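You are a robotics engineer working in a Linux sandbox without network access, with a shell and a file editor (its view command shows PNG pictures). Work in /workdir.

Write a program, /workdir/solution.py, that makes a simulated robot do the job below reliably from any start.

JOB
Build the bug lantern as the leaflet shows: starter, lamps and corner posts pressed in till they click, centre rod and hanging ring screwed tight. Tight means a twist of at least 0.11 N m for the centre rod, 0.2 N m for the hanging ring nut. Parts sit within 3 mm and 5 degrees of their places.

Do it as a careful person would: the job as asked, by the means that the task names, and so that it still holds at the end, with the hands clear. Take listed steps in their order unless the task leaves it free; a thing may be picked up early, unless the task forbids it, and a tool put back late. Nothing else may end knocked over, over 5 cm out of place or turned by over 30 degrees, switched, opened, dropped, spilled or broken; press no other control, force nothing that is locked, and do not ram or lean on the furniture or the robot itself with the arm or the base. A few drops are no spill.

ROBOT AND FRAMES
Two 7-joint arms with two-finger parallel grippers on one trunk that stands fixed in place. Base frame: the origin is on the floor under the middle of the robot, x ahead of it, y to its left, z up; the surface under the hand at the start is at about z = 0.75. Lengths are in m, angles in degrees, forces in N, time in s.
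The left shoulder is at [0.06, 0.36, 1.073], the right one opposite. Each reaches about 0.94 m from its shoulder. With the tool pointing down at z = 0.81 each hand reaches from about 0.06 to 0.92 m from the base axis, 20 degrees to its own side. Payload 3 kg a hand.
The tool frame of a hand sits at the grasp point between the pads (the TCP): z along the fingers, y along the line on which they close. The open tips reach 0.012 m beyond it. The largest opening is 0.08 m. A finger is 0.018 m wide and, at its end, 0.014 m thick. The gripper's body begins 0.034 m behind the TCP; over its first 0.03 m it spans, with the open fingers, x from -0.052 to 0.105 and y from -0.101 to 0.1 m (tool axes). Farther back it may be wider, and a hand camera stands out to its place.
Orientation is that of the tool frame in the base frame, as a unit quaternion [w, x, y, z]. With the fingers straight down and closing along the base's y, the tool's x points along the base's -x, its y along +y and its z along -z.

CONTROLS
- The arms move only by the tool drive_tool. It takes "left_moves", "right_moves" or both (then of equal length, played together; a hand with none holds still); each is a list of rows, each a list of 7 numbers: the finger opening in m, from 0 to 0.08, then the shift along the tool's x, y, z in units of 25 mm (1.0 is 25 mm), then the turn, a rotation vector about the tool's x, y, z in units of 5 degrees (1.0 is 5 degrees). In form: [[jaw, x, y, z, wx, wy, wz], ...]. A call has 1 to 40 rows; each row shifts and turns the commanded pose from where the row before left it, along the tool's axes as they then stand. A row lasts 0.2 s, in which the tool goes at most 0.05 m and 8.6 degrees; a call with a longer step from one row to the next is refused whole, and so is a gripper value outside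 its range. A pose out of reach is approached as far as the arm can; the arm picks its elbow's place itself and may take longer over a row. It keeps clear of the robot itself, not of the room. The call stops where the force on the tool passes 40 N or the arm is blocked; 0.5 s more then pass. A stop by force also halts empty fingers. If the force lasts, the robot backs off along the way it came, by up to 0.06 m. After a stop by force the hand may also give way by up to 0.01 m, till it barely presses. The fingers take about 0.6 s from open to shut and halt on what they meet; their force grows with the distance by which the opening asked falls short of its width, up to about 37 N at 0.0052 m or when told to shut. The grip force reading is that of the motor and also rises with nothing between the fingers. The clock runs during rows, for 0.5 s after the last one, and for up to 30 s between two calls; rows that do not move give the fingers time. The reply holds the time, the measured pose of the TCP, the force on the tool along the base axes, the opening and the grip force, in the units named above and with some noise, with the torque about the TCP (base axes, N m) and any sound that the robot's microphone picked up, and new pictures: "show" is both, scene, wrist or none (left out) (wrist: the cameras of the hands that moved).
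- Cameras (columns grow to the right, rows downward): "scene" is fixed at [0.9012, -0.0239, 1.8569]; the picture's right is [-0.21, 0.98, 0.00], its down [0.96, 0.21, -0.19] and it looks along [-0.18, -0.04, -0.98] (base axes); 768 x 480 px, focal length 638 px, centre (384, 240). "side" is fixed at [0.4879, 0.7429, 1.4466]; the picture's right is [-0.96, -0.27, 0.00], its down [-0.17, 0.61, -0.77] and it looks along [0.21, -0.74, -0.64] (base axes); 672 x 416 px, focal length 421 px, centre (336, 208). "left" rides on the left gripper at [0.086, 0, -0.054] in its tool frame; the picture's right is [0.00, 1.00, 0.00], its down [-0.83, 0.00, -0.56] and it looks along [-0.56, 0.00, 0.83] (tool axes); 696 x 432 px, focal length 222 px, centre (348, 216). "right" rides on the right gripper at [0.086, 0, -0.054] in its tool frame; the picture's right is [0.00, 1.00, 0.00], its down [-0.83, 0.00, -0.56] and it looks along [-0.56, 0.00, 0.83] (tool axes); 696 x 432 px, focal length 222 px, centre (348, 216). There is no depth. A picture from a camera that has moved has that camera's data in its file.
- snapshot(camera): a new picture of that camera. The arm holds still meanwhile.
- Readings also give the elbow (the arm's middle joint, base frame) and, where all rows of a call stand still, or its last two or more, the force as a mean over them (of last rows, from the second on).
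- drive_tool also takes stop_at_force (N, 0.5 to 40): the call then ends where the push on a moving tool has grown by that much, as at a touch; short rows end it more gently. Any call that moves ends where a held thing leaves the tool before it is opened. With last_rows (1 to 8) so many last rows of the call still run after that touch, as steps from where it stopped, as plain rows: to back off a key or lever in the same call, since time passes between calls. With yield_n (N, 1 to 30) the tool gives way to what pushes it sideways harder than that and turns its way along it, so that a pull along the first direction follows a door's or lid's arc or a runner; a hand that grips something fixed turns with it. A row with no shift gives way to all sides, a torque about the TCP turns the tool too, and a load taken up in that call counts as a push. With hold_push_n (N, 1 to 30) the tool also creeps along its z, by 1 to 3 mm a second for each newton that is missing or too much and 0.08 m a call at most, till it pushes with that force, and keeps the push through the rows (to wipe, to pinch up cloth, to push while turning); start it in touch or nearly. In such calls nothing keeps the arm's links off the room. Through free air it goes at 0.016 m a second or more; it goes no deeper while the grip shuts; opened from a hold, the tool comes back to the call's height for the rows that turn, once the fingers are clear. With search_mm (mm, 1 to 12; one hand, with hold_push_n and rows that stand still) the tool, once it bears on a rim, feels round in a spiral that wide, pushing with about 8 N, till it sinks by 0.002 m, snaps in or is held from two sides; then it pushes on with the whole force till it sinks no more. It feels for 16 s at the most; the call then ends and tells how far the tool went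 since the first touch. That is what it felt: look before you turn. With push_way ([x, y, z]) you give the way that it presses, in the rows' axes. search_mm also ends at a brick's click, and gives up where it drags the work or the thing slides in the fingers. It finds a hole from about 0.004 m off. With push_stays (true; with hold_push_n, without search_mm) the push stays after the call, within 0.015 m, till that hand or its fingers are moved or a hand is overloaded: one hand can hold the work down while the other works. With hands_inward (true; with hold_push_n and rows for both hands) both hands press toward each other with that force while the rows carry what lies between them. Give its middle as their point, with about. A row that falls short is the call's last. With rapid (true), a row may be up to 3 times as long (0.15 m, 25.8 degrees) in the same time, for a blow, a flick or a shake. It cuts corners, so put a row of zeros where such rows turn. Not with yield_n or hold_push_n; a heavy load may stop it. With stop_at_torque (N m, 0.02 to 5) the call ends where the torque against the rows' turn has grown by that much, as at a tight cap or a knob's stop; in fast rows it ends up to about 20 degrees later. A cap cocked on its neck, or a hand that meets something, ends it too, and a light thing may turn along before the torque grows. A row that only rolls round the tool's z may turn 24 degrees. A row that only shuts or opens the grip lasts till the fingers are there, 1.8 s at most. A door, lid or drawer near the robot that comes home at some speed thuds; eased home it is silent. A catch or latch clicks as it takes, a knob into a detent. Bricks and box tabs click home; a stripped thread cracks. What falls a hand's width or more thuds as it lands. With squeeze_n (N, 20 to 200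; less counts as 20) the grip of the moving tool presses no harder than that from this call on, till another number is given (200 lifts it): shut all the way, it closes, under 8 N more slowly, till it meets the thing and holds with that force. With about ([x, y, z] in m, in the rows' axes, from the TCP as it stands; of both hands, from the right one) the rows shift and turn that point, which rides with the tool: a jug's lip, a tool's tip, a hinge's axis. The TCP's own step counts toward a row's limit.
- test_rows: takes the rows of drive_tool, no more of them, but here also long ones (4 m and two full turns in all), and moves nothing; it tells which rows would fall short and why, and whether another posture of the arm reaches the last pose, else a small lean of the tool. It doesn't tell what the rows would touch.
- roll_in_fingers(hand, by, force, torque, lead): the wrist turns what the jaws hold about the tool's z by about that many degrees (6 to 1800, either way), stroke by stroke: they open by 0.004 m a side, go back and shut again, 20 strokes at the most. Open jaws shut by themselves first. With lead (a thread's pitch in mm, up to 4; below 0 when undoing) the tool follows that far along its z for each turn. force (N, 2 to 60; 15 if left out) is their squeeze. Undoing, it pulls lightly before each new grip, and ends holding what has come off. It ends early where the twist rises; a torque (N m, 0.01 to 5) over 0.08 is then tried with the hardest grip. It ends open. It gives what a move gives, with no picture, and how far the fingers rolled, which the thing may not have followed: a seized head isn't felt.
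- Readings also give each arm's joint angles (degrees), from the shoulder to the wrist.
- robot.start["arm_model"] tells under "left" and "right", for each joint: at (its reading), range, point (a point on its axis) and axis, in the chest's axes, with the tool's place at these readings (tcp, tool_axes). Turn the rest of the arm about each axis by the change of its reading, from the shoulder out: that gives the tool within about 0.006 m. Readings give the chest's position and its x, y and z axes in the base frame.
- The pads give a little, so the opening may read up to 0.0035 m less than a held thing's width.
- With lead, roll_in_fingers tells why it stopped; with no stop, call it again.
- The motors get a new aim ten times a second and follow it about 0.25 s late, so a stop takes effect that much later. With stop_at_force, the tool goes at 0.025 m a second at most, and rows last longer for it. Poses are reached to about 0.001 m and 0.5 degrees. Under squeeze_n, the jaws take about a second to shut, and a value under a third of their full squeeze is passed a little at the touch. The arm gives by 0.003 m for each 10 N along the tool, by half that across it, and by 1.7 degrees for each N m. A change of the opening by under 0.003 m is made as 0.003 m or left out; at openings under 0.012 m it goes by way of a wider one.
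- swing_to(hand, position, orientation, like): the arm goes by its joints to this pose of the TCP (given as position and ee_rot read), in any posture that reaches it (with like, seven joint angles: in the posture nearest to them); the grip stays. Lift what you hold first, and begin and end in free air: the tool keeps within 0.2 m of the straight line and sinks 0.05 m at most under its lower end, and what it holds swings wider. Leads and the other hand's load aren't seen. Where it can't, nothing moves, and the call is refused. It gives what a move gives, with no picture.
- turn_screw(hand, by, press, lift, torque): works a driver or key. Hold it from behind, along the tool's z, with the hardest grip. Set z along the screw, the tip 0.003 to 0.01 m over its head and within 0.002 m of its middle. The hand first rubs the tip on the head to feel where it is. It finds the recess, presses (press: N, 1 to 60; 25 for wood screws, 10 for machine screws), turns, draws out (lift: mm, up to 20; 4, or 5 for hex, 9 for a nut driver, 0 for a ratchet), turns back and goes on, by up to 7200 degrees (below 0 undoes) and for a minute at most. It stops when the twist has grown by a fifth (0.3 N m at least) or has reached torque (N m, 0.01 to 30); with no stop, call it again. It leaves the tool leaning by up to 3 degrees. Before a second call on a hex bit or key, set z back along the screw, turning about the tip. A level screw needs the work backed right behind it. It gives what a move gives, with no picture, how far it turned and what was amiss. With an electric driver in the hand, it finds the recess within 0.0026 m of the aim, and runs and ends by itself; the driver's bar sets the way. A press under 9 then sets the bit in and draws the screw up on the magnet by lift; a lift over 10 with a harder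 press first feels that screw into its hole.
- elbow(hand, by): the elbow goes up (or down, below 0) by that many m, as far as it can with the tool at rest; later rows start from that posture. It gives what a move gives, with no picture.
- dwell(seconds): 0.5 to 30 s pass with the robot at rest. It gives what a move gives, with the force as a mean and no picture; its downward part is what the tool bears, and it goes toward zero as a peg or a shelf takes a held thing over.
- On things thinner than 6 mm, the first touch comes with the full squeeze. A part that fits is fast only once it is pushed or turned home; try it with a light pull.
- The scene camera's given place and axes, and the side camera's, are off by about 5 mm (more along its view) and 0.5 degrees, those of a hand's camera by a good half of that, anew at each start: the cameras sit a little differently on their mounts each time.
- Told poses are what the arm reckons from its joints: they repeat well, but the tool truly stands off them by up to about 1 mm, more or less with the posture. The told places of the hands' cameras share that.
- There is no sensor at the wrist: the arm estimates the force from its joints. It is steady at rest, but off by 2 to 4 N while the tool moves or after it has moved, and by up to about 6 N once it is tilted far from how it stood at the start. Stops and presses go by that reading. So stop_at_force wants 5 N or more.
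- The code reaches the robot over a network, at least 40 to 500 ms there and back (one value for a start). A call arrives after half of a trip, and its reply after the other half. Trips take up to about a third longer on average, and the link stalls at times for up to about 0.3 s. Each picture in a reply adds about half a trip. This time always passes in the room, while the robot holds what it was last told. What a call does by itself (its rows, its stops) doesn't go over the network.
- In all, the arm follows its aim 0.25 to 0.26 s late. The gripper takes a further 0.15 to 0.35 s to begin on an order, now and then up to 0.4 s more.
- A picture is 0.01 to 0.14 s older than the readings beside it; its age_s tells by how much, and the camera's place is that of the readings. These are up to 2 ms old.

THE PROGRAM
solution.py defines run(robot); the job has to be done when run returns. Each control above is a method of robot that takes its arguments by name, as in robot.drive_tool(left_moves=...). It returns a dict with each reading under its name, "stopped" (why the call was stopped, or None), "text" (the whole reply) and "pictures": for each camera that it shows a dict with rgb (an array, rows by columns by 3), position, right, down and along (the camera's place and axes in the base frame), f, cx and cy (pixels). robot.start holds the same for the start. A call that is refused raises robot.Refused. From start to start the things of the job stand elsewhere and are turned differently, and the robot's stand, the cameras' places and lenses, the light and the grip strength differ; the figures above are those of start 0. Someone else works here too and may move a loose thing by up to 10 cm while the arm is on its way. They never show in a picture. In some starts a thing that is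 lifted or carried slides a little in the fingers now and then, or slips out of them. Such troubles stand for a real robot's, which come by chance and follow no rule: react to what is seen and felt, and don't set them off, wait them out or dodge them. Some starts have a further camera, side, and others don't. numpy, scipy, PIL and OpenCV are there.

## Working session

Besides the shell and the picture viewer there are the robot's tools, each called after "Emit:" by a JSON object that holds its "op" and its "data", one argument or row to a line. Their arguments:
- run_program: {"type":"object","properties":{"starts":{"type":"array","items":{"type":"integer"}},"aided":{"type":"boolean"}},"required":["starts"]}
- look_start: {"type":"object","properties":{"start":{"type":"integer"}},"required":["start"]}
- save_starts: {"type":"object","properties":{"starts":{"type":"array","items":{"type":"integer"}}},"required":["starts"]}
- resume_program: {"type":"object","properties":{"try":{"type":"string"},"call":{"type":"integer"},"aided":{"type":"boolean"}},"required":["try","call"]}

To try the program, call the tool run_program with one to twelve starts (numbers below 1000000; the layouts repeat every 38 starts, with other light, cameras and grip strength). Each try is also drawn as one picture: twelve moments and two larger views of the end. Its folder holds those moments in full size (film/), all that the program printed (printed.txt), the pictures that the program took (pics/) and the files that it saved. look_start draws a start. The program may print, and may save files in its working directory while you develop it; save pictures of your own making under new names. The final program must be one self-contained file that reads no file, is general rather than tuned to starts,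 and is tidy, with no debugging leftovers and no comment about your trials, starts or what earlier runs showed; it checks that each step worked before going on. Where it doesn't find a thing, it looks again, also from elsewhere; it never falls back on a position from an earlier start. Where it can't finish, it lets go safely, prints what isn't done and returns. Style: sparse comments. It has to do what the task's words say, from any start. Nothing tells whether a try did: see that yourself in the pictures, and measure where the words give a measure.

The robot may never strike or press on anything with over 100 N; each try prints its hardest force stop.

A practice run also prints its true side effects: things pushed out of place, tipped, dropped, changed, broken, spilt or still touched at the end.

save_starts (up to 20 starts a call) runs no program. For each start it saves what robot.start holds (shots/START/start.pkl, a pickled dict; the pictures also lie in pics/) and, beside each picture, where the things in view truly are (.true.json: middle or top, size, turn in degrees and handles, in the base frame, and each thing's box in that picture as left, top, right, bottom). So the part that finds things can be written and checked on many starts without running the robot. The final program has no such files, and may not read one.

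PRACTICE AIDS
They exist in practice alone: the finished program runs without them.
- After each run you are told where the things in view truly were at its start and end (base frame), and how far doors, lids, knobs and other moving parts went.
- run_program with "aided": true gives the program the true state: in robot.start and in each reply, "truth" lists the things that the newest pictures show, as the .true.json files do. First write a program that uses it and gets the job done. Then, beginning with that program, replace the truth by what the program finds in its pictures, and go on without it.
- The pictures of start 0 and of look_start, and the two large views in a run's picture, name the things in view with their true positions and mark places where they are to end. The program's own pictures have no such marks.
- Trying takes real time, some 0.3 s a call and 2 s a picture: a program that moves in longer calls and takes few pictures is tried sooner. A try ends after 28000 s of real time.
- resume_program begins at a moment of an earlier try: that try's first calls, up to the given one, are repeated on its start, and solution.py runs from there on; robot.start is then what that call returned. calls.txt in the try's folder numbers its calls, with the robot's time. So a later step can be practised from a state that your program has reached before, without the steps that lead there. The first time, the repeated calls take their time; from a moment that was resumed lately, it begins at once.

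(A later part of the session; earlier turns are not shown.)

```bash
cd /workdir; wc -l src/*; cat src/a_geom.py; cat src/b_shapes.py
```

```text
  205 src/a_geom.py
  173 src/b_shapes.py
  334 src/c_vision.py
  133 src/d_hand.py
  294 src/e_plan.py
  391 src/f_job.py
  204 src/z_dev.py
 1734 total
"""Builds the bug lantern in the leaflet's order. Lengths are in mm, angles in degrees."""
import functools
import itertools
from dataclasses import dataclass, replace

import cv2
import numpy as np
from scipy.optimize import least_squares
from scipy.spatial import ConvexHull, cKDTree
from scipy.spatial.transform import Rotation

X, Y, Z = np.eye(3)
TABLE = 750.0
RNG = np.random.default_rng(1)


# ---------------------------------------------------------------- geometry

def unit(v):
    return v / (np.linalg.norm(v, axis=-1, keepdims=True) + 1e-12)


def shift(*p):
    T = np.eye(4)
    T[:3, 3] = np.hstack(p)
    return T


def turn(axis, angle=1.0):
    T = np.eye(4)
    T[:3, :3] = Rotation.from_rotvec(np.multiply(axis, angle), degrees=True).as_matrix()
    return T


def frame(p, x, y, z):
    T = shift(p)
    T[:3, :3] = np.column_stack([x, y, z])
    return T


def inv(T):
    return frame(-T[:3, :3].T @ T[:3, 3], *T[:3, :3])


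def apply(T, points):
    return np.asarray(points, float) @ T[:3, :3].T + T[:3, 3]


def twist(d):
    return shift(d[:3]) @ turn(d[3:])


def untwist(T):
    return np.r_[T[:3, 3], Rotation.from_matrix(T[:3, :3]).as_rotvec(degrees=True)]


def apart(A, B):
    d = untwist(inv(A) @ B)
    return np.linalg.norm(d[:3]), np.linalg.norm(d[3:])


def above(T, height):
    return shift(0, 0, height) @ T


def spun(T, point, axis, angle):
    return shift(point) @ turn(axis, angle) @ shift(-np.asarray(point)) @ T


def angle_between(a, b):
    return np.degrees(np.arccos(np.clip(np.sum(a * b, -1), -1, 1)))


def yaw_of(T):
    return np.degrees(np.arctan2(T[1, 0], T[0, 0]))


def wrap(angle, period=360):
    return (angle + period / 2) % period - period / 2


def box(x0, x1, y0, y1, z0, z1):
    return np.array(list(itertools.product((x0, x1), (y0, y1), (z0, z1))), float)


def disc(r, z, sides=16):
    a = np.arange(sides) * 2 * np.pi / sides
    r = r * 2 / (1 + np.cos(np.pi / sides))
    return np.column_stack([r * np.cos(a), r * np.sin(a), np.full(sides, float(z))])


def drum(r, z0, z1):
    return np.vstack([disc(r, z0), disc(r, z1)])


def rounded(w, d, r, z):
    a = np.radians([0, 30, 60, 90])
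    arc = np.column_stack([w - r + r * np.cos(a), d - r + r * np.sin(a), np.full(4, float(z))])
    return np.vstack([arc, arc[::-1] * [-1, 1, 1], arc * [-1, -1, 1], arc[::-1] * [1, -1, 1]])


def oblong(w, d, z):
    return np.array([[w, d, z], [-w, d, z], [-w, -d, z], [w, -d, z]], float)


def walls(*outlines):
    """The convex pieces of a closed wall whose cross-section runs through the given outlines."""
    rings = np.array(outlines)
    return [np.vstack([rings[:, i - 1], rings[:, i]]) for i in range(rings.shape[1])]


def chamfered(wall, z0, z1):
    return (0, z0), (0, z1), (0.25 * wall, z1), (wall, z1 - wall), (wall, z0)


def socket(w, d, wall, z0, z1):
    return walls(*[oblong(w - inset, d - inset, z) for inset, z in chamfered(wall, z0, z1)])


def sleeve(r, wall, z0, z1):
    return walls(*[disc(r - inset, z, 12) for inset, z in chamfered(wall, z0, z1)])


def paint(colour, solids, T=np.eye(4)):
    return [(apply(T, s), colour) for s in solids]


GREEN, CREAM, BLACK, GREY, WOOD, VIOLET, BRASS, STEEL, RED, WHITE, PAD = range(11)
COLOURS = np.array([(40, 68, 40), (195, 175, 145), (32, 30, 30), (155, 140, 122), (160, 112, 68), (120, 88, 145),
                    (185, 125, 35), (135, 122, 105), (160, 35, 30), (175, 165, 150), (55, 48, 48)], float)


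class Shape:
    """A union of coloured convex solids, with points sampled along its edges and over its skin."""

    def __init__(self, solids, pitch=2.0):
        self.solids, self.pitch = solids, pitch
        planes, edges, skin = [], [], []
        for points, _ in solids:
            hull = ConvexHull(points)
            faces = np.unique(np.round(hull.equations, 3) + 0.0, axis=0)
            planes.append(faces)
            for i, corners in enumerate(hull.simplices):
                for k, j in enumerate(hull.neighbors[i]):
                    n1, n2 = hull.equations[i, :3], hull.equations[j, :3]
                    if j > i and n1 @ n2 < 0.995:
                        a, b = points[np.delete(corners, k)]
                        n = max(1, round(np.linalg.norm(b - a) / pitch))
                        along = a + np.outer((np.arange(n) + 0.5) / n, b - a)
                        edges.append(np.hstack([along, np.tile(np.r_[unit(b - a), n1, n2], (n, 1))]))
            low, high = points.min(0), points.max(0)
            lattice = np.stack(np.meshgrid(*[np.linspace(a, b, int((b - a) / 7) + 2) for a, b in zip(low, high)]), -1)
            lattice = lattice.reshape(-1, 3)
            height = lattice @ faces[:, :3].T + faces[:, 3]
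            lattice -= height.max(1, keepdims=True) * faces[height.argmax(1), :3]
            on = (abs(height.max(1)) < 4) & ((lattice @ faces[:, :3].T + faces[:, 3]).max(1) < 0.2)
            skin += [points, lattice[on]]
        most = max(map(len, planes))
        self.planes = np.array([np.resize(p, (most, 4)) for p in planes], np.float32)
        self.colours = np.array([c for _, c in solids])
        self.low = np.array([p.min(0) for p, _ in solids], np.float32)
        self.high = np.array([p.max(0) for p, _ in solids], np.float32)
        edges = np.vstack(edges)
        self.edges = edges[RNG.permutation(len(edges))].reshape(-1, 4, 3)
        skin = np.vstack(skin + [edges[:, :3]])
        self.skin = skin[np.unique(np.round(skin / 4), axis=0, return_index=True)[1]]
        self.middle = (self.low.min(0) + self.high.max(0)).astype(float) / 2
        self.radius = np.linalg.norm(self.skin - self.middle, axis=1).max()

    def cast(self, origin, rays):
        """For the rays that hit: their indices, distances, colours and the normals there."""
        origin, rays = origin.astype(np.float32), rays.astype(np.float32)
        to = self.middle - origin
        near = np.flatnonzero((rays @ to) ** 2 > to @ to - self.radius ** 2 - 1)
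        slope = 1 / (rays[near] + 1e-9)
        enter, leave = np.zeros((1, 1), np.float32), np.full((1, 1), 1e5, np.float32)
        for k in range(3):
            a, b = (np.outer(slope[:, k], bound[:, k] - origin[k]) for bound in (self.low, self.high))
            enter, leave = np.maximum(enter, np.minimum(a, b)), np.minimum(leave, np.maximum(a, b))
        r, s = np.nonzero(enter <= leave)
        r = near[r]
        rate = np.einsum('nkj,nj->nk', self.planes[s, :, :3], rays[r]) + 1e-9
        t = -(self.planes[:, :, :3] @ origin + self.planes[:, :, 3])[s] / rate
        face = np.where(rate < 0, t, -1e9).argmax(1)
        enter = t[np.arange(len(r)), face]
        hit = np.flatnonzero((enter < np.where(rate > 0, t, 1e9).min(1)) & (enter > 0))
        hit = hit[np.argsort(enter[hit])]
        hit = hit[np.unique(r[hit], return_index=True)[1]]
        return r[hit], enter[hit], self.colours[s[hit]], self.planes[s[hit], face[hit], :3]


def joined(bodies):
    return Shape([(apply(T, s), c) for shape, T in bodies for s, c in shape.solids], bodies[0][0].pitch)


def cast(origin, rays, bodies):
    """Distance, colour, normal and body index of what each ray meets first; bodies are (shape, pose) pairs."""
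    depth = np.where(rays[:, 2] < -0.05, (TABLE - 0.5 - origin[2]) / np.minimum(rays[:, 2], -0.05), 1e4)
    colour, normal, owner = np.full(len(rays), WOOD), np.tile(Z, (len(rays), 1)), np.full(len(rays), -1)
    for k, (shape, T) in enumerate(bodies):
        i, t, c, n = shape.cast(apply(inv(T), origin), rays @ T[:3, :3])
        first = (t < depth[i]) | (owner[i] < 0)
        i = i[first]
        depth[i], colour[i], normal[i], owner[i] = t[first], c[first], n[first] @ T[:3, :3].T, k
    return depth, colour, normal, owner


# ---------------------------------------------------------------- the hand and the kit

def finger_shape():
    def slab(x, *section):
        return np.array([(s * x, y, z) for y, z in section for s in (-1, 1)])

    body = [slab(8.75, (9.55, 10), (14.5, 10), (14.6, -5.5), (9.55, -5.5)),
            slab(9.4, (8.1, -5.5), (15.3, -5.5), (26.2, -21.8), (17.1, -21.8)),
            slab(9.4, (12.5, -24), (26.2, -21.8), (26.2, -34), (11, -34))]
    return paint(PAD, [slab(8.75, (0, 10), (9.55, 10), (9.55, -5.2), (0, -5.2))]) + paint(WHITE, body)


def finger_pair(gap):
    """Both fingers, with only those edges that stand out clearly in the hand's own camera."""
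    shape = Shape([((s + [0, gap / 2, 0]) * [1, side, 1], c) for s, c in finger_shape() for side in (1, -1)], 1.0)
    y, z, lengthwise = abs(shape.edges[:, 0, 1]) - gap / 2, shape.edges[:, 0, 2], abs(shape.edges[:, 1, 1]) < 0.9
    shape.edges = shape.edges[(y > 2.5) & ((z > -19) | ((y > 20) & (z > -30) & lengthwise))]
    return shape


FINGERS = [Shape([(s * [1, side, 1], c) for s, c in finger_shape()], 3.0) for side in (1, -1)]
HAND_BOXES = [(-20, 20, -103, 103, -48, -34), (-26, 26, -104, 104, -104, -48), (-53, -26, -17, 17, -82, -44),
              (74, 114, -15, 15, -84, -46), (26, 56, -8, 8, -100, -76), (56, 80, -8, 8, -90, -66),
              (-45, 45, -45, 45, -260, -94), (-75, -20, -80, -20, -150, -104)]
FINGER_BOXES = [(-9, 9, 0, 14.6, -5.5, 11), (-9.5, 9.5, 8, 20.5, -14, -5.5), (-9.5, 9.5, 11, 26.2, -34, -14)]
LINK = 62.0
PALM = Shape(paint(WHITE, [box(-15, 15, -100, 100, -60, -34)]), 20.0)
BODY = Shape(paint(WHITE, [box(*b) for b in HAND_BOXES]), 6.0)


def finger_bodies(tool, gap):
    return [(FINGERS[0], tool @ shift(0, gap / 2, 0)), (FINGERS[1], tool @ shift(0, -gap / 2, 0))]


FLOOR = 30.0
QUARTERS = [turn(Z, a) for a in (0, 90, 180, 270)]
HALVES = QUARTERS[::2]
ROUND = [turn(Z, a) for a in range(0, 360, 30)]


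def base_solids():
    slab = [rounded(78.5, 78.5, 1, 0), rounded(81.5, 81.5, 4, 3), rounded(81.5, 81.5, 4, 28.5),
            rounded(80, 80, 2.5, FLOOR)]
    solids = paint(GREEN, [np.vstack(slab)])
    for T in QUARTERS:
        solids += paint(GREEN, socket(13.3, 13.3, 3, FLOOR, 44), T @ shift(66, 66, 0))
        solids += paint(GREEN, [box(62.2, 70, -52.7, 52.7, FLOOR, 43.7)], T)
    for T in HALVES:
        solids += paint(BLACK, socket(48.5, 5, 3, FLOOR, 42), T @ shift(0, 28.5, 0))
        solids += paint(CREAM, socket(12.5, 19.5, 3.1, FLOOR, 43), T @ shift(34, 0, 0))
    return solids + paint(CREAM, sleeve(13.4, 2.8, FLOOR, 41), shift(0, -48, 0)) + paint(STEEL, [drum(3.1, FLOOR, 41)])


def tray_solids():
    rim = walls(rounded(125.5, 165.5, 13, 0), rounded(125.5, 165.5, 13, 11.5), rounded(123.5, 163.5, 11, 11.5),
                rounded(123.5, 163.5, 11, 0))
    return paint(GREY, [np.vstack([rounded(123.5, 163.5, 11, 0), rounded(123.5, 163.5, 11, 4)])] + rim)


def plate_solids(colour, w, h, bars, bar):
    rails = [box(-w, w, -1.5, 1.5, 0, 13.5), box(-w, w, -1.5, 1.5, h - 13.5, h)]
    rails += [box(x, x + 8, -1.5, 1.5, 13.5, h - 13.5) for x in (-w, w - 8)]
    places = np.linspace(8 - w, w - 8, bars + 2)[1:-1]
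    return paint(colour, rails + [box(x - bar, x + bar, -1.2, 1.2, 13.5, h - 13.5) for x in places])


def lamp_solids():
    tube = np.vstack([disc(6.25, 24, 12), disc(6.25, 99, 12), disc(4.7, 103, 12), disc(2, 105, 12)])
    return paint(CREAM, [box(-8.8, 8.8, -16, 16, 0, 24)]) + paint(VIOLET, [tube + [0, 7.2, 0], tube - [0, 7.2, 0]])


def ring_solids():
    hoop = walls(*[disc(13.6 + 2.2 * np.cos(a), 2.2 * np.sin(a), 14) for a in np.arange(10) * np.pi / 5])
    return paint(BRASS, [drum(12, 0, 16.5)]) + paint(BRASS, hoop, shift(0, 0, 31) @ turn(Y, 90))


def roof_solids():
    boss = walls(disc(13.8, 17), disc(13.8, 36), disc(3.6, 36), disc(3.6, 17))
    return paint(GREEN, [np.vstack([oblong(84, 84, 0), oblong(84, 84, 8.3), oblong(12, 12, 22)])] + boss)


RACK_SLOTS = {'wire grid': [shift(-42, y, 4) for y in (-126, -76)],
              'corner post': [shift(85, y, 4) for y in (-120, -40, 40, 120)],
              'guard panel': [shift(-42, y, 4) for y in (-22, 28, 78, 128)]}
ROD_SLOT = shift(95, -45, 4)


def rack_solids():
    sizes = {'wire grid': (48, 4.6), 'corner post': (13.2, 13.2), 'guard panel': (63, 4.6)}
    return tray_solids() + [s for name, slots in RACK_SLOTS.items() for T in slots
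                            for s in paint(GREY, socket(*sizes[name], 2.6, 0, 16), T)]


def holder_solids():
    lamps = [s for x in (30, 90) for s in paint(GREY, socket(12, 19.5, 3, 4, 12), shift(x, -110, 0))]
    return tray_solids() + lamps + paint(GREY, sleeve(11, 3, 0, 21), ROD_SLOT)


BASE = Shape(base_solids())
RACK = Shape(rack_solids(), 4.0)
TRAY = Shape(holder_solids(), 3.0)
LEAFLET = Shape(paint(CREAM, [box(0, 2, -210, 210, 0, 297)], turn(Y, 29)), 4.0)
ROD = Shape(paint(STEEL, [drum(7, 0, 89), drum(9.2, 89, 114.5), drum(2.5, 114.5, 160)]))
STARTER = Shape(paint(CREAM, [drum(10.4, 0, 20.3), drum(10.4, 27.3, 34)]) + paint(RED, [drum(10.4, 20.3, 27.3)]), 1.0)
LAMP = Shape(lamp_solids(), 1.5)
GRID = Shape(plate_solids(STEEL, 45, 100, 0, 0), 1.5)
POST = Shape(paint(BLACK, [box(-5.1, 5.1, -5.1, 5.1, 0, 120)] + [apply(T, box(2.6, 10, 2.6, 10, 0, 120)) for T in QUARTERS]))
PANEL = Shape(plate_solids(GREEN, 60, 104, 8, 1.5))
ROOF = Shape(roof_solids())
RING = Shape(ring_solids(), 1.0)


def resting(shape, *turns):
    """The poses in which the shape rests on the origin after each of these turns."""
    poses = [T @ shift(-shape.middle) for T in turns]
    return [shift(0, 0, -apply(T, shape.skin)[:, 2].min()) @ T for T in poses]


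@dataclass(eq=False)
class Spot:
    """A place to grip a part: its x and z, the width there and the ways the jaws may lie round the part's axis."""
    x: float
    z: float
    width: float
    spins: list
    cost: float = 0.0


@dataclass(eq=False)
class Kind:
    """turns leave it looking the same; seats are in the base's frame; depth is how far it goes in."""
    name: str
    shape: Shape
    turns: list
    rests: list
    spots: list = ()
    seats: list = ()
    depth: float = 0.0
    fastening: str = 'loose'
    quality: float = 0.6
    swivel: float = 180.0


UP, FLAT, ON_EDGE = np.eye(4), turn(Y, 90), turn(X, 90)
FLIP = shift(0, 0, 120) @ turn(X, 180)
CROSSWISE = QUARTERS[1::2]
KINDS = {k.name: k for k in [
    Kind('base', BASE, [UP], [UP], [Spot(x, 45, 67, HALVES) for x in (28, -28)]),
    Kind('rack', RACK, [UP], [UP], swivel=30),
    Kind('tray', TRAY, [UP], [UP], swivel=30),
    Kind('leaflet', LEAFLET, [UP], [UP], swivel=30),
    Kind('centre rod', ROD, ROUND, resting(ROD, UP, turn(Y, 88.6)),
         [Spot(0, 134, 5, ROUND), Spot(0, 70, 14, ROUND, 1)], [shift(0, 0, 36)], 5, 'screw'),
    Kind('starter', STARTER, ROUND, resting(STARTER, UP, FLAT),
         [Spot(0, 27, 20.8, ROUND), Spot(0, 31, 20.8, ROUND, 0.7)], [shift(0, -48, FLOOR)], 11, 'press'),
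    Kind('lamp', LAMP, HALVES, resting(LAMP, UP, turn(Y, 92), turn(X, 91.6)),
         [Spot(0, 12, 32, HALVES), Spot(0, 92, 12.5, CROSSWISE, 0.3), Spot(0, 12, 17.6, CROSSWISE, 0.3)]
         + [Spot(0, z, 27, HALVES) for z in (42, 67, 91)], [T @ shift(34, 0, FLOOR) for T in HALVES], 13, 'press'),
    Kind('wire grid', GRID, HALVES, resting(GRID, UP, ON_EDGE),
         [Spot(x, z, 3, HALVES, abs(x) / 40 + (z - 96) / 6) for x in (0, 8, -8, 16, -16, 24, -24, 34, -34, 42, -42) for z in (96, 101)],
         [T @ shift(0, 28.5, FLOOR) for T in HALVES], 12),
    Kind('corner post', POST, QUARTERS + [T @ FLIP for T in QUARTERS], resting(POST, UP, FLAT),
         [Spot(0, z, 20, QUARTERS) for z in (104, 16)] + [Spot(0, 60, 20, QUARTERS, 1)],
         [T @ shift(66, 66, FLOOR) for T in QUARTERS], 15, 'press'),
    Kind('guard panel', PANEL, HALVES, resting(PANEL, UP, ON_EDGE),
         [Spot(x, 100, 3, HALVES, abs(x) / 40) for x in (0, 18, -18, 28, -28, 37, -37)],
         [T @ shift(0, 66, 44) for T in QUARTERS], 106),
    Kind('roof', ROOF, QUARTERS, [UP], [Spot(0, 36, 27.6, ROUND)], [shift(0, 0, 144)], 46),
    Kind('hanging ring', RING, HALVES, resting(RING, UP, *[FLAT @ turn(Z, a) for a in (0, 35, 90, -35)]),
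         [Spot(0, 45, 4.4, CROSSWISE), Spot(0, 11, 24, ROUND)], [shift(0, 0, 190) @ T for T in ROUND[:6]], 0, 'screw'),
]}
```

```bash
cd /workdir; cat src/c_vision.py
```

```text
# ---------------------------------------------------------------- vision

MOUNT = frame([86.3, 0, -54.1], Y, unit(np.array([-0.8267, 0, -0.5627])), unit(np.array([-0.5627, 0, 0.8267])))
CREDIT, SURE = 0.55, 0.95

# Brightness, redness and blueness of each material against the table's wood (logarithms), with their spreads.
TINTS = {GREEN: (-0.6, -0.62, 0.12, 0.4, 0.12, 0.17), BLACK: (-1.2, -0.22, 0.33, 0.3, 0.1, 0.15),
         GREY: (0.1, -0.19, 0.29, 0.33, 0.06, 0.1), WOOD: (0.0, -0.01, 0.03, 0.35, 0.06, 0.11),
         VIOLET: (0.0, -0.08, 0.82, 0.35, 0.09, 0.17), BRASS: (-0.1, 0.0, -0.6, 0.45, 0.12, 0.24),
         RED: (-0.6, 0.5, 0.22, 0.4, 0.2, 0.18)}
TINT_OF = np.array([list(TINTS).index({CREAM: GREY, STEEL: GREY, WHITE: GREY, PAD: BLACK}.get(c, c)) for c in range(11)])


class Camera:
    def __init__(self):
        self.mount, self.wood = MOUNT, None


class View:
    """One picture. For a hand's camera it also knows the tool's pose and how far the fingers stood apart."""

    def __init__(self, picture, source, gap=None):
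        self.source, self.gap, self.f = source, gap, picture['f']
        self.centre = np.array([picture['cx'], picture['cy']]) - 0.5
        self.image = cv2.GaussianBlur(picture['rgb'].astype(np.float32), (0, 0), 0.6)
        self.size = np.array(self.image.shape[1::-1])
        axes = Rotation.from_matrix(np.column_stack([picture[k] for k in ('right', 'down', 'along')])).as_matrix()
        self.tool = frame(1000 * np.array(picture['position']), *axes.T) @ inv(MOUNT)
        self.blockers = [] if gap is None else [(PALM, self.tool)] + finger_bodies(self.tool, gap)
        if source.wood is None:
            pixels = self.project(np.column_stack([RNG.uniform([600, -500], [900, 500], (4000, 2)), np.full(4000, TABLE)]))
            colours = np.log(sample(self.image, pixels[self.shows(pixels)][None])[0] + 8)
            order = np.argsort(colours[:, 2] - colours[:, 0])
            source.wood = np.median(colours[order[:len(order) // 3]], axis=0)

    @property
    def camera(self):
        return self.tool @ self.source.mount

    def tints(self):
        """For each pixel, how likely it shows each material, in per cent."""
        r, g, b = np.moveaxis(np.log(self.image + 8) - self.source.wood, 2, 0).astype(np.float32)
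        traits = (r + g + b) / 3, r - g, b - g
        odds = np.array([(1 + sum(((traits[k] - t[k]) / t[k + 3]) ** 2 for k in range(3)) / 6) ** -4.5 for t in TINTS.values()])
        return (100 * odds / (odds.sum(0) + 1e-3)).astype(np.uint8)

    def open_area(self, bodies):
        """For each pixel, whether it sees down to the table or a tray past the hands and these bodies."""
        pixels = np.stack(np.meshgrid(*[np.arange(1.5, n, 4) for n in self.size]), -1)
        rays = self.rays(pixels.reshape(-1, 2))
        depth, _, _, owner = cast(self.camera[:3, 3], rays, self.blockers + bodies)
        free = (owner < 0) | (self.camera[2, 3] + depth * rays[:, 2] < TABLE + 12)
        return cv2.resize(cv2.erode(free.reshape(pixels.shape[:2]).astype(np.float32), np.ones((2, 2))), tuple(self.size))

    def project(self, points):
        p = apply(inv(self.camera), points)
        return self.centre + self.f * p[..., :2] / np.maximum(p[..., 2:], 1.0)

    def rays(self, pixels):
        return unit(np.insert((pixels - self.centre) / self.f, 2, 1.0, axis=-1)) @ self.camera[:3, :3].T

    def shows(self, pixels, margin=2):
        return ((pixels > margin) & (pixels < self.size - 1 - margin)).all(-1)


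def sample(image, pixels, mode=cv2.INTER_LINEAR):
    p = pixels.astype(np.float32)
    return cv2.remap(image, p[..., 0], p[..., 1], mode, borderMode=cv2.BORDER_REPLICATE)


def across(view, points, tangents):
    pixels = view.project(points)
    step = view.project(points + 0.5 * tangents) - pixels
    return pixels, unit(step)[:, ::-1] * [1, -1], 2 * np.linalg.norm(step, axis=1)


def outline(view, shape, T, others, most=450):
    """The shape's edge points that should show in the view, with the colour step across each and a weight."""
    origin = view.camera[:3, 3]
    edges = shape.edges
    sight = edges[:, 0] - apply(inv(T), origin)
    front = np.einsum('nkj,nj->nk', edges[:, 2:], sight) < 0
    sharp = np.einsum('nj,nj->n', edges[:, 2], edges[:, 3]) < 0.75
    edges = edges[(front[:, 0] != front[:, 1]) | (sharp & front[:, 0])]
    points = apply(T, edges[:, 0])
    pixels, normals, scale = across(view, points, edges[:, 1] @ T[:3, :3].T)
    keep = np.flatnonzero(view.shows(pixels) & (RNG.random(len(edges)) < 1.2 * scale))[:4 * most]
    edges, points, pixels, normals = edges[keep], points[keep], pixels[keep], normals[keep]
    probes = np.vstack([pixels, pixels - 0.9 * normals, pixels + 0.9 * normals])
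    found = cast(origin, view.rays(probes), [(shape, T)] + others)
    depth, colour, normal, owner = (a.reshape(3, len(edges), *a.shape[1:]) for a in found)
    distance = np.linalg.norm(points - origin, axis=1)
    seen = (depth[0] > distance - 1.2) & ((owner[1] == 0) | (owner[2] == 0))
    seen &= ~((owner[1:] != 0) & (depth[1:] < distance - 4)).any(0)
    step, mean = COLOURS[colour[2]] - COLOURS[colour[1]], COLOURS[colour[2]] + COLOURS[colour[1]]
    level = np.linalg.norm(mean, axis=1, keepdims=True)
    brighter = (step * mean).sum(1, keepdims=True) / level ** 2
    step = np.where(abs(brighter) > 0.25, step, step - brighter * mean)
    vague = (colour[1:] == STEEL).any(0) | ((colour[1:] == WHITE).any(0) & (abs(brighter[:, 0]) < 0.25))
    signed = (np.linalg.norm(step, axis=1) > 0.06 * level[:, 0]) & ~vague
    step = unit(step) * np.where(abs(brighter) > 0.25, 1.0, 1.8) * signed[:, None]
    crease = (normal[1] * normal[2]).sum(1) < 0.8
    weight = np.where(signed, 1.0, np.where(colour[1] != colour[2], 0.7, 0.3 * crease)) * seen
    keep = np.flatnonzero(weight)[:most]
    return edges[keep, :2], step[keep], weight[keep]


def peaks(view, pixels, normals, steps, reach):
    """Offsets and strengths of the clearest edges on a line across each pixel."""
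    offsets = np.arange(-2 * reach - 3, 2 * reach + 4) / 2
    profile = sample(view.image, pixels[:, None] + offsets[:, None] * normals[:, None], cv2.INTER_CUBIC)
    change = profile[:, 2:] - profile[:, :-2]
    signed = np.einsum('nmc,nc->nm', change, steps)
    slope = np.where(steps.any(1)[:, None], signed, np.linalg.norm(change, axis=2))
    a, b, c = slope[:, :-2], slope[:, 1:-1], slope[:, 2:]
    top = (b > a) & (b >= c) & (b > 0)
    place = offsets[2:-2] + top * 0.25 * (a - c) / np.minimum(a - 2 * b + c, -1e-6)
    relative = top * b / (np.linalg.norm(profile[:, 2:-2], axis=2) + 30)
    strength = relative ** 2 / (relative ** 2 + 0.035 ** 2)
    strength *= (0.55 + 0.45 * relative / (relative.max(1, keepdims=True) + 1e-6))
    best = np.argsort(-strength, axis=1)[:, :2 + reach // 2]
    return np.take_along_axis(place, best, 1), np.take_along_axis(strength, best, 1)


def nearest(moves, places, strengths, blur):
    error = places - moves[..., None]
    match = strengths * np.exp(-0.5 * (error / blur) ** 2)
    k = match.argmax(-1)[..., None]
    return np.take_along_axis(error, k, -1)[..., 0], np.take_along_axis(match, k, -1)[..., 0]


def fit(shape, T, views, others, sigma, about=None, blocked=True):
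    """Moves the shape onto the edges in the views. sigma says how far off it may be along and round the axes
    of the frame `about`. Returns the pose, the share of its edges that were found and the information matrix."""
    about = T @ shift(shape.middle) if about is None else about
    sigma = np.asarray(sigma, float)
    start, d, quality, information = inv(about) @ T, np.zeros(6), 0.0, np.zeros((6, 6))
    lines = None
    for stage in range(3):
        F = about @ twist(d * sigma)
        T = F @ start
        if stage < 2:
            lines = [(v, *outline(v, shape, T, others + (v.blockers if blocked else []), 600 // (len(views) + 1)))
                     for v in views]
            lines = [line for line in lines if len(line[1]) > 5]
        if not lines:
            return T, 0.0, information
        rows = []
        for view, edges, steps, weight in lines:
            points = apply(T, edges[:, 0])
            pixels, normals, _ = across(view, points, edges[:, 1] @ T[:3, :3].T)
            moved = [points + 0.1 * a for a in about[:3, :3].T]
            moved += [points + np.radians(0.1) * np.cross(a, points - F[:3, 3]) for a in about[:3, :3].T]
            rows.append((view, pixels, normals, steps, 10 * ((view.project(np.array(moved)) - pixels) * normals).sum(2).T))
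        raw = np.vstack([r[4] for r in rows])
        J, weight = raw * sigma, np.concatenate([line[3] for line in lines])
        spread = np.percentile(np.linalg.norm(J, axis=1), 85)
        reach = int(np.clip(2.5 * spread, 3, 24)) if stage == 0 else 3
        places, strengths = (np.vstack(a) for a in zip(*[peaks(*r[:4], reach) for r in rows]))
        weight = weight / weight.sum()
        tries, blurs = np.zeros((1, 6)), [1.2, 0.9, 0.7, 0.7, 0.7]
        if stage == 0:
            blur = np.clip(spread / 4, 1.0, 2.5)
            grid = np.arange(-reach, reach + 0.1, 0.5)
            table = nearest(np.tile(grid[:, None], len(J)), places, strengths, blur)[1]
            tries = RNG.normal(size=(2500, 6)) * RNG.uniform(0.4, 1.3, (2500, 1)) * (sigma > 0)
            cells = np.clip(np.rint(2 * (tries @ J.T + reach)), 0, len(grid) - 1).astype(int)
            score = table[cells, np.arange(len(J))] @ weight - 0.004 * (tries ** 2).sum(1)
            tries = np.vstack([np.zeros(6), tries[np.argsort(-score)[:15]]])
            blurs = np.geomspace(blur, 0.8, 7)
        for blur in blurs:
            error, match = nearest(tries @ J.T, places, strengths, blur)
            w = 250 * match * weight
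            H = np.einsum('kn,ni,nj->kij', w, J, J, optimize=True) + np.eye(6)
            tries = tries + np.linalg.solve(H, ((w * error) @ J - tries - d)[..., None])[..., 0]
        match = nearest(tries @ J.T, places, strengths, 0.8)[1]
        k = np.argmax(match @ weight - 0.004 * ((tries + d) ** 2).sum(1))
        d, quality = d + tries[k], match[k] @ weight
        information = raw.T @ (raw * (250 * match[k] * weight)[:, None])
    return about @ twist(d * sigma) @ start, quality, information


def colour_match(shape, T, views, others):
    """How well the pictures' colours agree with the shape where it should show."""
    points = apply(T, shape.skin[RNG.integers(len(shape.skin), size=300)] * 0.9 + 0.1 * shape.middle)
    tints, odds = [], []
    for view in views:
        pixels = view.project(points)
        pixels = pixels[view.shows(pixels)]
        _, colour, _, owner = cast(view.camera[:3, 3], view.rays(pixels), [(shape, T)] + others + view.blockers)
        column, row = np.rint(pixels[owner == 0]).astype(int).T
        tints += list(TINT_OF[colour[owner == 0]])
        odds += list(view.tints[TINT_OF[colour[owner == 0]], row, column] / 100)
    tints, odds = np.array(tints), np.array(odds)
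    return np.average(odds, weights=np.bincount(tints)[tints] ** -0.5) if len(odds) > 15 else 0.0


def marks(shape, T):
    """Points in the shape with their tints, and points round it, as rows of x, y, z, tint and weight."""
    low, high = apply(T, shape.skin).min(0), apply(T, shape.skin).max(0)
    aims = apply(T, shape.skin[RNG.integers(len(shape.skin), size=900)] * 0.93 + 0.07 * shape.middle)
    eye = (low + high) / 2 + [-170, 0, 300]
    rays = unit(aims - eye)
    depth, colour, _, owner = cast(eye, rays, [(shape, T)])
    points, tints = (eye + rays * depth[:, None])[owner == 0], TINT_OF[colour[owner == 0]]
    share = np.bincount(tints)[tints] ** -0.8 * np.where(tints == TINT_OF[GREY], 0.25, 1)
    pick = RNG.choice(len(points), 48, p=share / share.sum())
    rows = np.column_stack([points[pick, :2], 5 * np.rint(points[pick, 2] / 5), tints[pick], np.full(48, 1 / 48)])
    flat = apply(T, shape.skin)[:, :2]
    rim = cv2.convexHull(flat.astype(np.float32))[:, 0].astype(float)
    rim = np.vstack([rim, rim[:1]])
    length = np.r_[0, np.cumsum(np.linalg.norm(np.diff(rim, axis=0), axis=1))]
    rim = np.column_stack([np.interp(np.linspace(0, length[-1], 24, endpoint=False), length, c) for c in rim.T])
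    rim += 9 * unit(np.roll(rim, -1, 0) - np.roll(rim, 1, 0))[:, ::-1] * [1, -1]
    main = np.bincount(tints[pick]).argmax()
    return np.vstack([rows, np.column_stack([rim, np.full((24, 3), [10, main, -0.9 / 24])])])


def seeds(kind, views, region, others):
    """The poses on the table within the region (x0, x1, y0, y1) whose colours suit the kind best."""
    cell, pad = 2.5, int(kind.shape.radius / 2.5) + 8
    xs, ys = (np.arange(a - pad * cell, b + pad * cell, cell) for a, b in (region[:2], region[2:]))
    size = len(xs) - 2 * pad, len(ys) - 2 * pad
    marked = [marks(kind.shape, rest) for rest in kind.rests]
    wanted, areas = np.unique(np.vstack(marked)[:, 2:4], axis=0), [view.open_area(others) for view in views]
    charts, found = {}, []
    for z in np.unique(wanted[:, 0]):
        tints = wanted[wanted[:, 0] == z, 1].astype(int)
        level, odds, weight = np.stack(np.broadcast_arrays(xs[:, None], ys, TABLE + 2 + z), -1), 0.02, 0.15
        for view, area in zip(views, areas):
            pixels = view.project(level)
            seen = view.shows(pixels) * sample(area, pixels)
            odds, weight = odds + seen / 100 * [sample(view.tints[tint], pixels) for tint in tints], weight + seen
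        charts.update({(z, tint): cv2.GaussianBlur(chart / weight, (0, 0), 0.8) for tint, chart in zip(tints, odds)})
    for rest, rows in zip(kind.rests, marked):
        for yaw in np.arange(-kind.swivel, kind.swivel, 90 / int(kind.shape.radius / 10 + 3)):
            score = np.zeros(size, np.float32)
            cells = np.rint(apply(turn(Z, yaw), rows[:, :3])[:, :2] / cell).astype(int) + pad
            for (i, j), (_, _, z, tint, share) in zip(cells, rows):
                score += share * charts[z, tint][i:i + size[0], j:j + size[1]]
            tops = np.argwhere(score == cv2.dilate(score, np.ones((9, 9))))
            tops = tops[np.argsort(-score[tuple(tops.T)])[:4]]
            found += [(score[i, j], shift(xs[i + pad], ys[j + pad], TABLE + 2) @ turn(Z, yaw) @ rest) for i, j in tops]
    found.sort(key=lambda f: -f[0])
    return [T for score, T in found if score > 0.5 * found[0][0]]


def alike(kind, A, B, distance, angle):
    if np.linalg.norm(apply(A, kind.shape.middle) - apply(B, kind.shape.middle)) > distance:
        return False
    return max(np.trace((A @ S)[:3, :3].T @ B[:3, :3]) for S in kind.turns) > 1 + 2 * np.cos(np.radians(angle))


def clearest(views, shape, T, others, count=3):
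    """The views that show most of the shape."""
    points = apply(T, shape.skin[RNG.integers(len(shape.skin), size=60)] * 0.9 + 0.1 * shape.middle)

    def merit(view):
        pixels = view.project(points)
        depth, _, _, owner = cast(view.camera[:3, 3], view.rays(pixels), [(shape, T)] + others + view.blockers)
        return ((owner == 0) * view.shows(pixels) / depth).sum()

    return views if len(views) <= count else sorted(views, key=merit)[-count:]


def settle(kind, T, views, others, side, height=0.3, tilt=0.1):
    """Fits a resting thing that may be so far off sideways, in height and in tilt. Returns its pose and credit."""
    shape = kind.shape
    about, views = shift(apply(T, shape.middle)), clearest(views, shape, T, others)
    T, quality, _ = fit(shape, T, views, others, [side, side, height, tilt, tilt, 60 * side / shape.radius], about)
    return T, quality / kind.quality * min(1.0, 0.25 + colour_match(shape, T, views, others))


def track(kind, T, views, others, sides=(1.5, 4, 9)):
    """Fits a resting thing near its pose, casting wider until it shows clearly."""
    best = T, 0.0
    for side in sides:
        found = settle(kind, T, views, others, side)
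        if side > 2:
            found = settle(kind, found[0], views, others, 1.2)
        best = found if found[1] > best[1] + 0.04 else best
        if best[1] > SURE:
            break
    return best


def search(kind, views, region, others, taken=()):
    """The likeliest pose of a thing of this kind in the region, away from the poses already taken."""
    tried, best, radius = [], (None, 0.0), kind.shape.radius
    spacing = 8 + np.ptp(kind.shape.skin[:, :2], axis=0).min() / 2
    for T in seeds(kind, views, region, others):
        nearby = [S for S in tried if alike(kind, T, S, radius, 180)]
        if (len(nearby) > 5 or any(alike(kind, T, S, 8 + radius / 20, 20) for S in nearby)
                or any(alike(kind, T, S, spacing, 180) for S in taken)):
            continue
        tried.append(T)
        T, _ = settle(kind, T, views, others, 3 + radius / 35, 1.5, 60 / radius)
        T, credit = settle(kind, T, views, others, 1.8, 1, 60 / radius)
        if credit > best[1] and not any(alike(kind, T, S, spacing, 180) for S in taken):
            best = T, credit
        if len(tried) >= (4 if best[1] > SURE + 0.15 else 8 if best[1] > SURE - 0.15 else 20):
            break
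    return best


def calibrate(views, base=None):
    """Finds how a hand's camera sits on its mount, from the fingers and, if it is known, the base in its pictures."""
    source, terms = views[0].source, []

    def term(view, T, information, about, doubt):
        spread = np.linalg.inv(information + 1e-3 * np.eye(6)) + np.diag(np.square(doubt))
        return view.tool, inv(view.camera) @ about, inv(T) @ about, np.linalg.cholesky(np.linalg.inv(spread)).T

    def misses(d):
        mount, moved = MOUNT @ twist(d[:6]), twist(np.r_[d[6:9], 0, 0, d[9]])
        rows = [W @ untwist(inv(tool @ mount @ seen) @ (base @ moved if on_base else tool) @ local)
                for on_base, (tool, seen, local, W) in terms]
        return np.concatenate(rows + [d[:6] / [3, 3, 3, 0.3, 0.3, 0.3], d[6:] / [9, 9, 0.7, 9]])

    for view in views:
        pair, T = finger_pair(view.gap), view.tool
        for sigma in ([3, 3, 3, 0.1, 0.1, 0.1], [1, 1, 1, 0.2, 0.2, 0.2]):
            T, quality, information = fit(pair, T, [view], [], sigma, view.tool, blocked=False)
        if quality > 0.6:
            terms.append((False, term(view, T, information, T, [0.9, 0.3, 1.0, 0.08, 0.5, 0.08])))
        if base is not None:
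            about = base @ shift(0, 0, 35)
            T, quality, information = fit(BASE, base, [view], [], [2, 2, 1, 0.25, 0.25, 0.7], about)
            if quality > 0.35:
                terms.append((True, term(view, T, information, T @ shift(0, 0, 35), [0.5, 0.5, 0.5, 0.1, 0.1, 0.1])))
    source.mount = MOUNT @ twist(least_squares(misses, np.zeros(10), loss='soft_l1').x[:6])
```

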